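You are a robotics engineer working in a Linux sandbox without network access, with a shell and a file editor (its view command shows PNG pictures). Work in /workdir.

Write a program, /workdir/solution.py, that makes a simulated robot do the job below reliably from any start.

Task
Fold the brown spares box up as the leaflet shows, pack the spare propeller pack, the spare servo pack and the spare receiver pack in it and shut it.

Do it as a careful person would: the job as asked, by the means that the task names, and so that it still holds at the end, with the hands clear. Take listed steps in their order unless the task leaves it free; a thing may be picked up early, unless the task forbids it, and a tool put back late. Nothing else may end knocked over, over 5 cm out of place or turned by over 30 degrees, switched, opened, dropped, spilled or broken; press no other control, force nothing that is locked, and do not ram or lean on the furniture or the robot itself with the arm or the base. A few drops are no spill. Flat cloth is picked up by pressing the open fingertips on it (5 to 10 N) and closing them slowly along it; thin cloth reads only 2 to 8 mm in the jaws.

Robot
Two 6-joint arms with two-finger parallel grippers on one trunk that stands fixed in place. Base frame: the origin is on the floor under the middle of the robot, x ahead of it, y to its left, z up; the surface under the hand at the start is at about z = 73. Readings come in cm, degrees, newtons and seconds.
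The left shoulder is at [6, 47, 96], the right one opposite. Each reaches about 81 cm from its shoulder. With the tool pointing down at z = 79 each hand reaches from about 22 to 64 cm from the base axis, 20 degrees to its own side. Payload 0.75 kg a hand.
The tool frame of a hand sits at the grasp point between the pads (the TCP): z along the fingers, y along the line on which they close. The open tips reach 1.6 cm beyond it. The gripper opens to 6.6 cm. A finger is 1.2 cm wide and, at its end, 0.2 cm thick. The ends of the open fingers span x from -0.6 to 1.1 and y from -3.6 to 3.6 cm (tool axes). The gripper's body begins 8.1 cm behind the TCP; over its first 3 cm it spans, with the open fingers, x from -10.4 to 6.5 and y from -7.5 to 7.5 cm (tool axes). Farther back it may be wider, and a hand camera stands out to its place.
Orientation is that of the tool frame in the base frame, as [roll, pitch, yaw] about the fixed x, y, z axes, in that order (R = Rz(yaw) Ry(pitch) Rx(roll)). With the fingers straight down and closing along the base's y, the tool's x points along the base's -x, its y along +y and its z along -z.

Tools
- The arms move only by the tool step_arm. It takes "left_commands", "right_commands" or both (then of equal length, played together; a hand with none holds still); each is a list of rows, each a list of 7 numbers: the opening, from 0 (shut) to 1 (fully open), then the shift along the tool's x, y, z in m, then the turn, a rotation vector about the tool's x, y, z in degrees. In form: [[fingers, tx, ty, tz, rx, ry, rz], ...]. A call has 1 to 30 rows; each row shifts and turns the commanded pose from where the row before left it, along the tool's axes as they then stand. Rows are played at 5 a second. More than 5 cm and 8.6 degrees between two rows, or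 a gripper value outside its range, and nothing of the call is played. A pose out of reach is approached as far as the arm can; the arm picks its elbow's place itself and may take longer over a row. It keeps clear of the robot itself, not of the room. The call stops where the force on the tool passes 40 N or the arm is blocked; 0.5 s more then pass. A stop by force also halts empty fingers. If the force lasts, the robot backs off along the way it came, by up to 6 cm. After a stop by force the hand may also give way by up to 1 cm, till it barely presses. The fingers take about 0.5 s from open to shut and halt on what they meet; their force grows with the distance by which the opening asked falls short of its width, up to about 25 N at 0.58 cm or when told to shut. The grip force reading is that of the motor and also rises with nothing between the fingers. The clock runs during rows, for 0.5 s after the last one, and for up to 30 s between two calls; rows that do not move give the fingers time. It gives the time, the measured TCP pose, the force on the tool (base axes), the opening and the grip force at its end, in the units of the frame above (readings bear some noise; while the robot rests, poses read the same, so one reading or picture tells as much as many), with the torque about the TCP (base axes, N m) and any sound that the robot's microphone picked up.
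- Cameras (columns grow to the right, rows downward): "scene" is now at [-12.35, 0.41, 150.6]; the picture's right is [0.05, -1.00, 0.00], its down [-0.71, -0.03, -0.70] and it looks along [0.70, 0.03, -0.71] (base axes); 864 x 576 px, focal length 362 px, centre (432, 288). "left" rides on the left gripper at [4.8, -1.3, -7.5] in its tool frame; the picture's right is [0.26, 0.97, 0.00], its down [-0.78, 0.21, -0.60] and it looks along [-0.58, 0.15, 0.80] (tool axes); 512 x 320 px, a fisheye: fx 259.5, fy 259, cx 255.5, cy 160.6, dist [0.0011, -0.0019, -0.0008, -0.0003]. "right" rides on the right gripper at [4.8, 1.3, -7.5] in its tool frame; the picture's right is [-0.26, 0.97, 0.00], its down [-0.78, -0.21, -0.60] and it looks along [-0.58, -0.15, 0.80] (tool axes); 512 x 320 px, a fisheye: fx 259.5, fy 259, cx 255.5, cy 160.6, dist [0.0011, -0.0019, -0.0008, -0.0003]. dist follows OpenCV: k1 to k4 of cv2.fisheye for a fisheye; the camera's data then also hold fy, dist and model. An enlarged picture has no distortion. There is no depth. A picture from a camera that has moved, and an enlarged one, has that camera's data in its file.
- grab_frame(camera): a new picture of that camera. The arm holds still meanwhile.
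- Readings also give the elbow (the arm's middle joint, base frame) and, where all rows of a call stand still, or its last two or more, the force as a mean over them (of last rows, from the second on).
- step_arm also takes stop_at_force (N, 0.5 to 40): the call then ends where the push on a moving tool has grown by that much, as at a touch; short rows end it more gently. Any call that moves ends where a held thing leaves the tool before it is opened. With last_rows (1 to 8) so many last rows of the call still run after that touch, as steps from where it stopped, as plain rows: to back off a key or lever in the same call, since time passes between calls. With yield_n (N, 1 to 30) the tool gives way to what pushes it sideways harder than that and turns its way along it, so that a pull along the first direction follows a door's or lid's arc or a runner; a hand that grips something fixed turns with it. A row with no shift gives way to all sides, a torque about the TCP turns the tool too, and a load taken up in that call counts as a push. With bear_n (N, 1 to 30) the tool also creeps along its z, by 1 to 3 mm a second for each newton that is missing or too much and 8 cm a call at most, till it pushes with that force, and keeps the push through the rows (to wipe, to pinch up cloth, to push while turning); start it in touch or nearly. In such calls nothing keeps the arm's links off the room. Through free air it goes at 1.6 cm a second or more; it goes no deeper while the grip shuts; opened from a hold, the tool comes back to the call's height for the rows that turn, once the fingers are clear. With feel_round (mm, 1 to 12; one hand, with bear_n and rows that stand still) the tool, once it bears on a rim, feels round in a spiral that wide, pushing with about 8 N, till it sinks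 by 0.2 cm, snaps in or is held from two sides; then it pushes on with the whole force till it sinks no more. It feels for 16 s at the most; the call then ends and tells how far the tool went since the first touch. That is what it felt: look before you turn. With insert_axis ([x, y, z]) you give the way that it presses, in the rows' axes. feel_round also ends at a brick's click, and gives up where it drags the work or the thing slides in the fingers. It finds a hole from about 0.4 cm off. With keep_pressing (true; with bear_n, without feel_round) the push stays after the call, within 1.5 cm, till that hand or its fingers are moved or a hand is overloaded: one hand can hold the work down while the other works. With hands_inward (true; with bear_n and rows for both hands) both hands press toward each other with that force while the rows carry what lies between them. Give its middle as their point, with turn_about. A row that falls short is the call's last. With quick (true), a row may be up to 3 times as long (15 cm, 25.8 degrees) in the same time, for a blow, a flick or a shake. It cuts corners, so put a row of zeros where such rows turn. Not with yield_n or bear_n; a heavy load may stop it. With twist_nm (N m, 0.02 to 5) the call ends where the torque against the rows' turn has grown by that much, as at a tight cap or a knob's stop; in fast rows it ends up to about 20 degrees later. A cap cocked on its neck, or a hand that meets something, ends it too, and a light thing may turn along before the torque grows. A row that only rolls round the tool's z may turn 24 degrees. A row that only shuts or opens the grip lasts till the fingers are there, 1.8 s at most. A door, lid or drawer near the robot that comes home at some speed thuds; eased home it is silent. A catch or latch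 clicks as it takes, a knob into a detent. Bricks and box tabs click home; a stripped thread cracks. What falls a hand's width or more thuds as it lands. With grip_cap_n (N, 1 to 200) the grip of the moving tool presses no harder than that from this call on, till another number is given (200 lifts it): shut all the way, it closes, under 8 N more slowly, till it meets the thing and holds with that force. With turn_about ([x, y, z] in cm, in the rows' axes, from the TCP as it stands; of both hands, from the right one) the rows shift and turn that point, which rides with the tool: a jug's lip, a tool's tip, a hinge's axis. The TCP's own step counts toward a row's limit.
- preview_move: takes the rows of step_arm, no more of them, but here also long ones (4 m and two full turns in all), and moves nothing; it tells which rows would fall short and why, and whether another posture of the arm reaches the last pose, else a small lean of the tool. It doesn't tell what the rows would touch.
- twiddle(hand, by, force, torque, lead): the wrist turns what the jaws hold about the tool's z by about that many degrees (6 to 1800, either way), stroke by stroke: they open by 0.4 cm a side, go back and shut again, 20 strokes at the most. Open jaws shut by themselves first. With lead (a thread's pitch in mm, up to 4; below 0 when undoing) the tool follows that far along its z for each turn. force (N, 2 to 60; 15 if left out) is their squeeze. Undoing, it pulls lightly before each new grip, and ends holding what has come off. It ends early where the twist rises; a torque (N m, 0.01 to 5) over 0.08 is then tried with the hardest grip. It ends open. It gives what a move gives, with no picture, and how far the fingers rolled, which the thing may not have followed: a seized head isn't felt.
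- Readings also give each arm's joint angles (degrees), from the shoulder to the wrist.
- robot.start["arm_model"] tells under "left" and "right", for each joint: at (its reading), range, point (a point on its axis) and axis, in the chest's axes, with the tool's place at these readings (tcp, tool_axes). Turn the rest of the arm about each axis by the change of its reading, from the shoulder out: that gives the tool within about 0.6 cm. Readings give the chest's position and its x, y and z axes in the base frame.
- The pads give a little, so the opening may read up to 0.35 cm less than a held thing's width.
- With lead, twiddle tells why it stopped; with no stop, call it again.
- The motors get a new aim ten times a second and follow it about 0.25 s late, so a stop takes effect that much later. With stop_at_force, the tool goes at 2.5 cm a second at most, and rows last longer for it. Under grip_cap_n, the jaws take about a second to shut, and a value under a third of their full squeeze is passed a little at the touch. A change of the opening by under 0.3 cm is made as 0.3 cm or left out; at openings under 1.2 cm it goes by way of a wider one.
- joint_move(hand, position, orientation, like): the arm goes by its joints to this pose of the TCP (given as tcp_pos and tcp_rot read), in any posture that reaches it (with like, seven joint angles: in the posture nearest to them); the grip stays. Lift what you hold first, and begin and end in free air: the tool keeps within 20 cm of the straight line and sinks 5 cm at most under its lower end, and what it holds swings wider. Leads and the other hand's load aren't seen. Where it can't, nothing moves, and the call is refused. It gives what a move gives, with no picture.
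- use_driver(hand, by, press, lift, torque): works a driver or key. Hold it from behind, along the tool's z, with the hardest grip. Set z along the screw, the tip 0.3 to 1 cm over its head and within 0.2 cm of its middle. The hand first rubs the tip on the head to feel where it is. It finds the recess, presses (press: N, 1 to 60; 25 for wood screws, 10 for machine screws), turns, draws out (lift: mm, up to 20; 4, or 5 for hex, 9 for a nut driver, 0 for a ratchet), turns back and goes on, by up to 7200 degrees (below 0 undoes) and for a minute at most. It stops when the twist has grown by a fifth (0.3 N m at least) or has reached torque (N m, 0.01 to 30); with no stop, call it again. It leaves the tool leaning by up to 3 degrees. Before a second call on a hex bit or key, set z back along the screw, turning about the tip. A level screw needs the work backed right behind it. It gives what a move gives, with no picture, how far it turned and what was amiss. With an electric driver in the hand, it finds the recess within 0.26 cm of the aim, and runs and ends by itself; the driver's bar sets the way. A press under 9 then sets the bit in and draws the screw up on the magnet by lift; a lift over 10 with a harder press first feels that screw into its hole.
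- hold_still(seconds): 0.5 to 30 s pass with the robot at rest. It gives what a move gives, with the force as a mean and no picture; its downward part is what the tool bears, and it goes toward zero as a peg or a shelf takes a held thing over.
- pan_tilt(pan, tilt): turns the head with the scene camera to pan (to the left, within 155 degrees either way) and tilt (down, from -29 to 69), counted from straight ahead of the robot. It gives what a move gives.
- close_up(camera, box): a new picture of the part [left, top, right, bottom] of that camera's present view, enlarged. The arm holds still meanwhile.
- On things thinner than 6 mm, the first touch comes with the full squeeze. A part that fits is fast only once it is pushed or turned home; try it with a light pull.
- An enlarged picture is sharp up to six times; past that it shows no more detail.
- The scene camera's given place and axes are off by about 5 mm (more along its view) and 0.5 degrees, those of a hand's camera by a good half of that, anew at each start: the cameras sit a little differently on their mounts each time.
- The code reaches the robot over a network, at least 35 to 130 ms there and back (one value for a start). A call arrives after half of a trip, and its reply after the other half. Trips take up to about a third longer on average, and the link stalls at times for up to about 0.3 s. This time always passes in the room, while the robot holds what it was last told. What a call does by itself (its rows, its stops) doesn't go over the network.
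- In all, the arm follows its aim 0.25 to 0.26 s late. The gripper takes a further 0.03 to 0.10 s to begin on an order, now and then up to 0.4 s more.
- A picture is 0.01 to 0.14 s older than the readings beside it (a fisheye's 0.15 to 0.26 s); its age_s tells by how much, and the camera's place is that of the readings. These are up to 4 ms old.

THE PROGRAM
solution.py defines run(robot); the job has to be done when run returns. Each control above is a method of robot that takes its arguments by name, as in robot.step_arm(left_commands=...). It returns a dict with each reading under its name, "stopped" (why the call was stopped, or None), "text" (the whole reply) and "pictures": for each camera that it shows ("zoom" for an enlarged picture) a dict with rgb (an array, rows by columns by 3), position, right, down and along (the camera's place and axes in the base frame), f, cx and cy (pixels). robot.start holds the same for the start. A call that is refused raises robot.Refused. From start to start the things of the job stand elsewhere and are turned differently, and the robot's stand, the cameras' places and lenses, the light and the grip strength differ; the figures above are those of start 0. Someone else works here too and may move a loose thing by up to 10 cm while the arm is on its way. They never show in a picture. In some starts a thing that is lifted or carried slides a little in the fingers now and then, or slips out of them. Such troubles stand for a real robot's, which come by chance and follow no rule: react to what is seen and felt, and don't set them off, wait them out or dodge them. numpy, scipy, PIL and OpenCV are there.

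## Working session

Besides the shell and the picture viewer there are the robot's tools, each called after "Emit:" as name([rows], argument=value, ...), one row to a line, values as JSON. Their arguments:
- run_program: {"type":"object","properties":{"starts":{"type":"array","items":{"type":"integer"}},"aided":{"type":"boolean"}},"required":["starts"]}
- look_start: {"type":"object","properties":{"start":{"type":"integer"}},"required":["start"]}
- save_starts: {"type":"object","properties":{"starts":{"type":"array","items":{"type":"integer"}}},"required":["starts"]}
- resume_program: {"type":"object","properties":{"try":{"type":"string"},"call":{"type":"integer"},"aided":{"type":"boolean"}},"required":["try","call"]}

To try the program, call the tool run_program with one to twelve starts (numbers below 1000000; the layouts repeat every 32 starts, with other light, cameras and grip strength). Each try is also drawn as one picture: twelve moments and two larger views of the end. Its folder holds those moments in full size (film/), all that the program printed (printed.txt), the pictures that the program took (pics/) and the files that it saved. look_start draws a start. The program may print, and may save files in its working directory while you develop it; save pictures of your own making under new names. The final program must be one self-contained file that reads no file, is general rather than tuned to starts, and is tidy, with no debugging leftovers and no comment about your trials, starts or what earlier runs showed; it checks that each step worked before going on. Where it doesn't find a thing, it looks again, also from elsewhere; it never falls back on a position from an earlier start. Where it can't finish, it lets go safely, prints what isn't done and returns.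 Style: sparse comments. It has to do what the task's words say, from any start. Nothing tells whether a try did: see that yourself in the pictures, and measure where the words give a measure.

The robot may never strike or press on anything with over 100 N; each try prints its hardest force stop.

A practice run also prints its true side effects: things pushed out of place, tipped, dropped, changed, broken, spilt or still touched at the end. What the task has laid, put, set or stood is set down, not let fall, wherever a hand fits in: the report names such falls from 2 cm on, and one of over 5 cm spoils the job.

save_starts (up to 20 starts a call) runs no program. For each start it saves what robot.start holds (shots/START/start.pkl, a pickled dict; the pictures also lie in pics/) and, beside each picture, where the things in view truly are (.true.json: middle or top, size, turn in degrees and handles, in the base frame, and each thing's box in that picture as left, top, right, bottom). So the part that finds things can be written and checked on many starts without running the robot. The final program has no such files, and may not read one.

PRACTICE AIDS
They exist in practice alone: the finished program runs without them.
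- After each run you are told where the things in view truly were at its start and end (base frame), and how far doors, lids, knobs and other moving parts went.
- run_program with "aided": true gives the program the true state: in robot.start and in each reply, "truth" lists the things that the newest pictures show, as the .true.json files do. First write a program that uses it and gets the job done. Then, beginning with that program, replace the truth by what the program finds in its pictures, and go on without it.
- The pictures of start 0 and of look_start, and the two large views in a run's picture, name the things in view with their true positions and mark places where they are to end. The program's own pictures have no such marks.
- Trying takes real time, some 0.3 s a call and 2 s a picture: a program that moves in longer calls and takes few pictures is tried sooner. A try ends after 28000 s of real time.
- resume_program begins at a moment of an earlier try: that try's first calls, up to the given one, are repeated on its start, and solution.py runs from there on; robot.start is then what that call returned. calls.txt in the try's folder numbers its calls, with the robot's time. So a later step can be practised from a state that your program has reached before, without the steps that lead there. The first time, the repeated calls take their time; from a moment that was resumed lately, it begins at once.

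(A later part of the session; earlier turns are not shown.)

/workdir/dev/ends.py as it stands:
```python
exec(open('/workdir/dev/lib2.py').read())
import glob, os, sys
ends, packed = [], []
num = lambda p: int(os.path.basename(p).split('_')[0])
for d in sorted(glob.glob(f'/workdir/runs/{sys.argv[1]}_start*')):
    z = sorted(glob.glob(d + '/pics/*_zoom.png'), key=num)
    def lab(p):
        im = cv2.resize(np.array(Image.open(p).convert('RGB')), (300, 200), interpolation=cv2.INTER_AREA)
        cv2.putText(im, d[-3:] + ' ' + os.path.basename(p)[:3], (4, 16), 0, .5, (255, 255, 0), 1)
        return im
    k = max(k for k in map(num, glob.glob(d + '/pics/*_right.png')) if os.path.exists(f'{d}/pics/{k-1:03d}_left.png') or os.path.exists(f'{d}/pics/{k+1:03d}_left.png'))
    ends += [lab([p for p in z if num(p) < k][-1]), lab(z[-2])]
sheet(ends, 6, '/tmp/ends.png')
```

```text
truly, at the end (base frame, cm): brown spares box middle [37.1, 4.2, 73.1], turned 173.0 degrees; brown spares box inside top [37.1, 4.0, 73.3], turned 173.0 degrees; brown spares box wall top middle [38.2, 13.0, 77.9], turned to 84.8 degrees (shut 90.0, open 0.0); brown spares box front wall middle [38.2, 13.3, 75.5], turned to 89.4 degrees (shut 90.0, open 0.0); brown spares box inner wall middle [38.1, 12.6, 75.6], turned to 94.3 degrees (shut 90.0, open 0.0); brown spares box lid flap middle [38.1, 12.2, 75.4], turned to 85.3 degrees (shut 90.0, open 0.0)
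truly, parts that move: brown spares box right back ear turns from 90 (shut) to 0 (open) degrees: 0 at the start, -38.4 to 159.7 on the way, 89.4 at the end; brown spares box right lid wing turns from 90 (shut) to 0 (open) degrees: 0 at the start, 0 to 153.9 on the way, 91.9 at the end; brown spares box back wall turns from 90 (shut) to 0 (open) degrees: -0 at the start, -0.3 to 90.6 on the way, 87.4 at the end; brown spares box lid turns from 90 (shut) to 0 (open) degrees: 0 at the start, -7.4 to 94.4 on the way, 94.4 at the end; brown spares box right side turns from 90 (shut) to 0 (open) degrees: 0 at the start, 0 to 149.7 on the way, 90.8 at the end; brown spares box lid flap turns from 90 (shut) to 0 (open) degrees: 0 at the start, -62.5 to 103.7 on the way, 85.3 at the end; brown spares box left lid wing turns from 90 (shut) to 0 (open) degrees: 0 at the start, -0.3 to 154.7 on the way, 92.4 at the end; brown spares box left back ear turns from 90 (shut) to 0 (open) degrees: 0 at the start, -38.7 to 158.5 on the way, 89.4 at the end
The box is folded, packed and shut.

start 465: the program ran to its end; ended at 898 s after 483 calls; force stops 0; side effects: none; picture: runs/139_start465/film.png
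truly, at the start (base frame, cm): brown spares box middle [34.9, -1.7, 73.1], turned -172.0 degrees; spare propeller pack middle [54.8, -49.2, 73.9], turned -14.0 degrees; brown spares box inside top [34.9, -1.9, 73.3], turned -172.0 degrees; spare servo pack middle [27.7, 23.3, 74.0], turned -120.0 degrees; spare receiver pack middle [50.0, 26.5, 74.0], turned -169.0 degrees; brown spares box inner wall middle [32.6, 15.0, 73.1], turned to 0.0 degrees (shut 90.0, open 0.0); brown spares box wall top middle [33.0, 12.4, 73.1], turned to -0.0 degrees (shut 90.0, open 0.0); brown spares box front wall middle [33.3, 9.7, 73.1], turned to -0.0 degrees (shut 90.0, open 0.0); brown spares box left front ear middle [44.2, 11.4, 73.1], turned to -0.0 degrees (shut 90.0, open 0.0); brown spares box right front ear middle [22.4, 8.5, 73.1], turned to -0.0 degrees (shut 90.0, open 0.0); brown spares box left side middle [45.8, -0.3, 73.1], turned to 0.0 degrees (shut 90.0, open 0.0); brown spares box right back ear middle [25.5, -14.5, 73.1], turned to 0.0 degrees (shut 90.0, open 0.0); brown spares box right side middle [23.9, -3.2, 73.1], turned to 0.0 degrees (shut 90.0, open 0.0); brown spares box back wall middle [36.4, -13.1, 73.1], turned to -0.0 degrees (shut 90.0, open 0.0); brown spares box right lid wing middle [27.9, -25.7, 73.1], turned to 0.0 degrees (shut 90.0, open 0.0); brown spares box lid middle [37.8, -24.0, 73.1], turned to 0.0 degrees (shut 90.0, open 0.0)
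truly, at the end (base frame, cm): brown spares box middle [37.6, 4.2, 73.1], turned 173.0 degrees; brown spares box inside top [37.5, 4.0, 73.3], turned 173.0 degrees; brown spares box right front ear middle [32.9, 13.6, 75.5], turned to 89.6 degrees (shut 90.0, open 0.0); brown spares box wall top middle [38.6, 13.0, 77.9], turned to 85.1 degrees (shut 90.0, open 0.0); brown spares box front wall middle [38.7, 13.3, 75.5], turned to 89.4 degrees (shut 90.0, open 0.0); brown spares box inner wall middle [38.6, 12.6, 75.6], turned to 94.0 degrees (shut 90.0, open 0.0); brown spares box lid flap middle [38.5, 12.1, 75.4], turned to 85.3 degrees (shut 90.0, open 0.0); brown spares box right side middle [29.0, 5.2, 75.5], turned to 90.2 degrees (shut 90.0, open 0.0)
truly, parts that move: brown spares box inner wall turns from 90 (shut) to 0 (open) degrees: 0 at the start, 0 to 109.3 on the way, 94 at the end; brown spares box wall top turns from 90 (shut) to 0 (open) degrees: -0 at the start, -0 to 89.9 on the way, 85.1 at the end; brown spares box front wall turns from 90 (shut) to 0 (open) degrees: -0 at the start, -0 to 90.6 on the way, 89.4 at the end; brown spares box left front ear turns from 90 (shut) to 0 (open) degrees: -0 at the start, -31.3 to 159.8 on the way, 89.6 at the end; brown spares box right front ear turns from 90 (shut) to 0 (open) degrees: -0 at the start, -44.1 to 160.1 on the way, 89.6 at the end; brown spares box left side turns from 90 (shut) to 0 (open) degrees: 0 at the start, 0 to 147.8 on the way, 90 at the end; brown spares box right back ear turns from 90 (shut) to 0 (open) degrees: 0 at the start, -44.1 to 158.7 on the way, 89.4 at the end; brown spares box right side turns from 90 (shut) to 0 (open) degrees: 0 at the start, 0 to 151 on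 the way, 90.2 at the end
The box is folded, packed and shut.
```

```bash
cd /workdir && python3 dev/ends.py 139; cmp solution.py bak/sol_138.py && cmp solution.py runs/139_start465/solution.py && echo "solution.py is the tested file"; grep -n "open(\|truth\|pickle\|import " solution.py; grep -c "#" solution.py; grep -n "#" solution.py
```

```text
solution.py is the tested file
4:import contextlib
5:import functools
6:import itertools
7:import re
9:import cv2
10:import numpy as np
11:from scipy.spatial.transform import Rotation as Rot
2
122:        self.fix = np.zeros(15)  # shift and turn of the camera, joint offsets, shift of the shoulder
306:RIM_PANEL, RIM = rim_samples()  # for each sample: point, tangent, outward normal, face normal
```

View /tmp/ends.png

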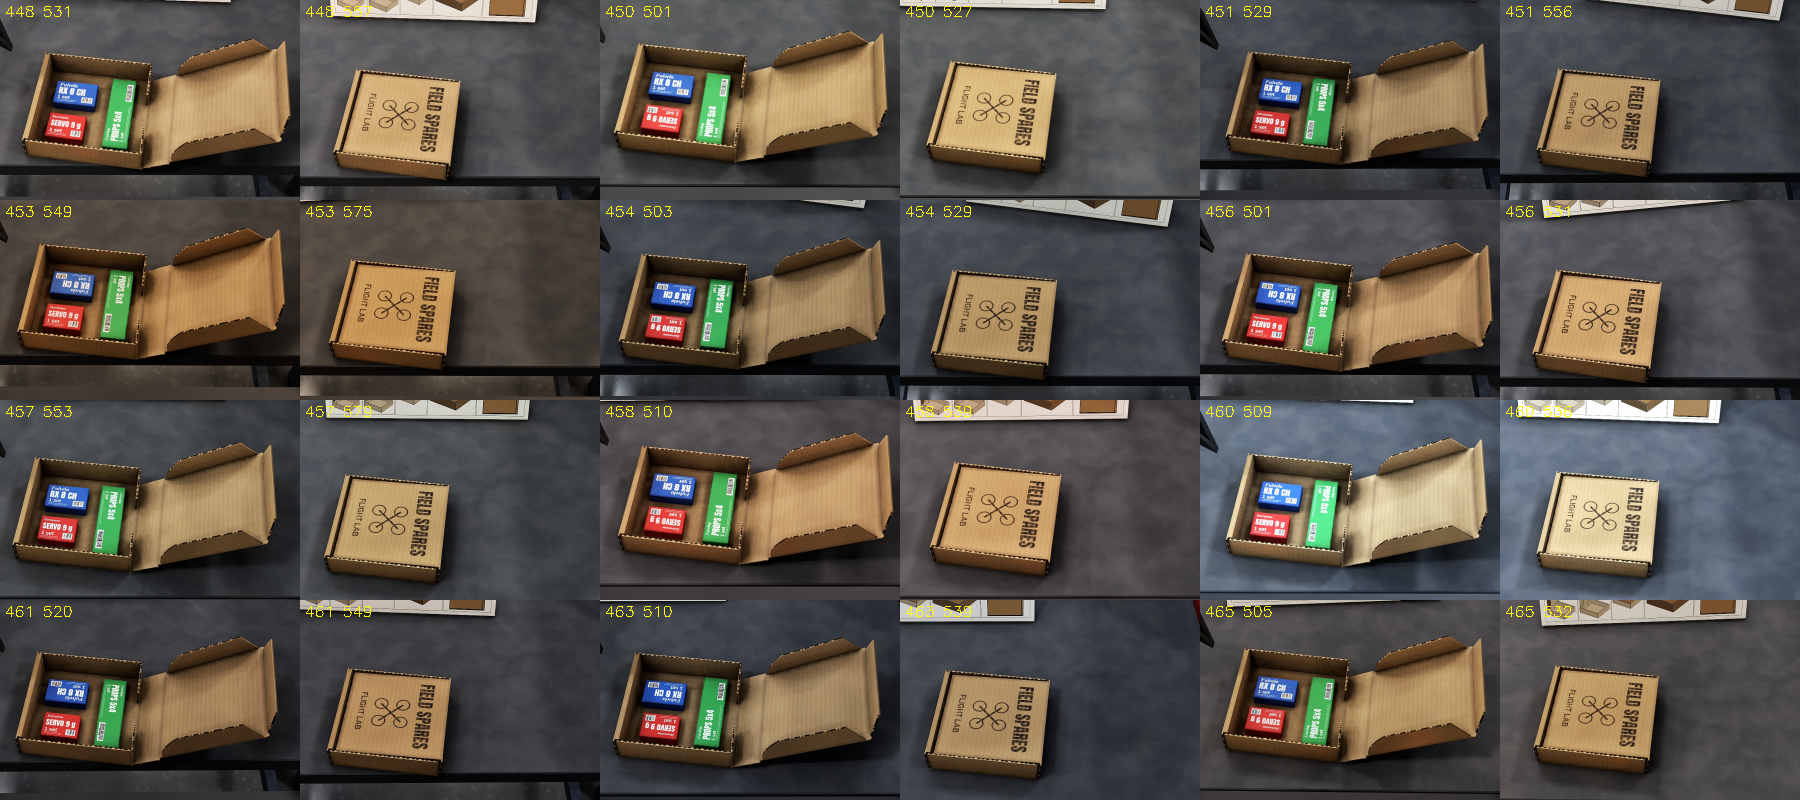

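View /workdir/runs/139_start457/film.png

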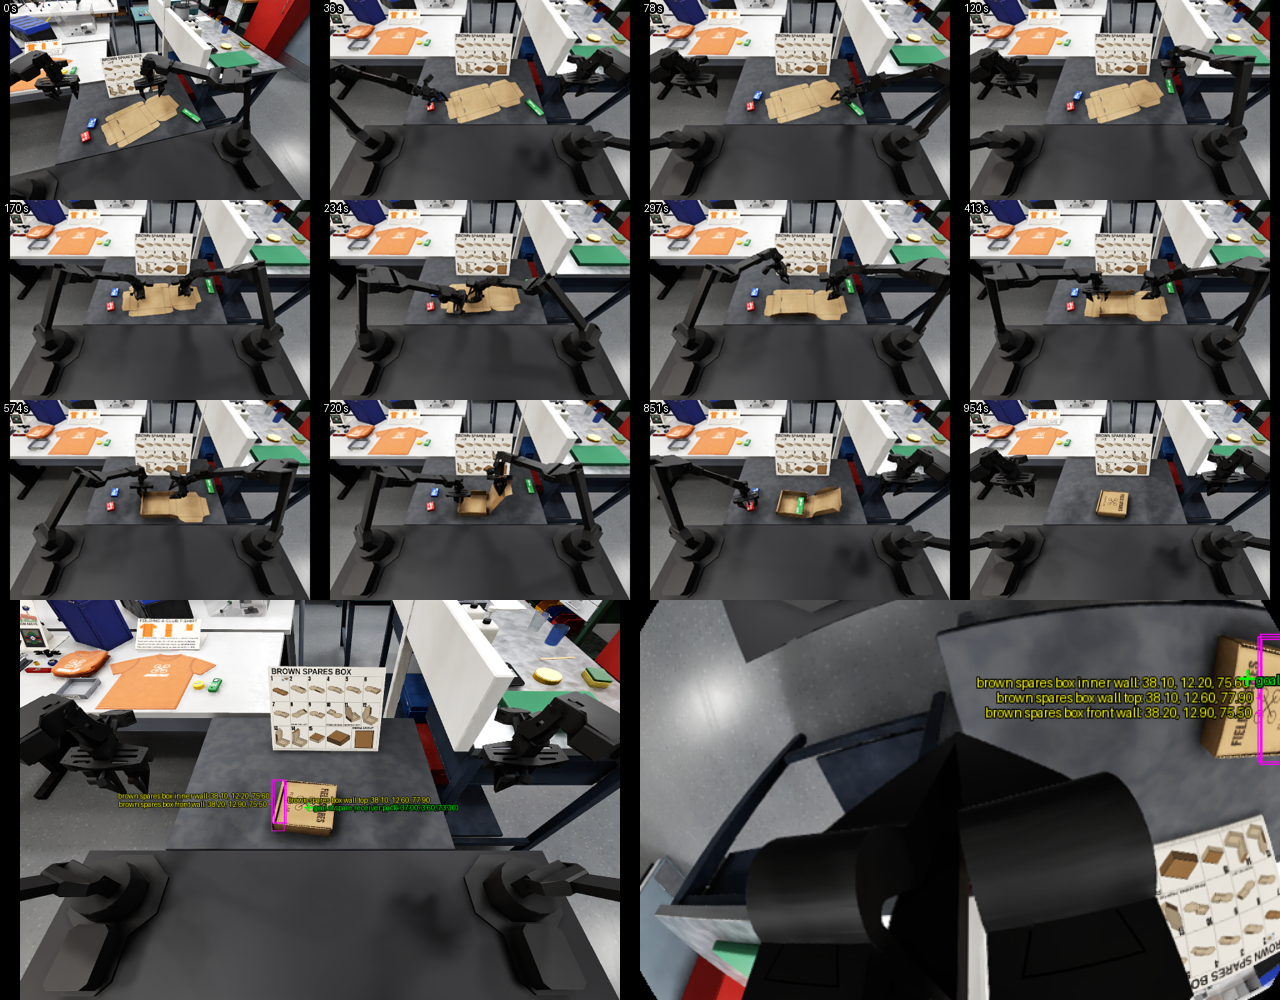

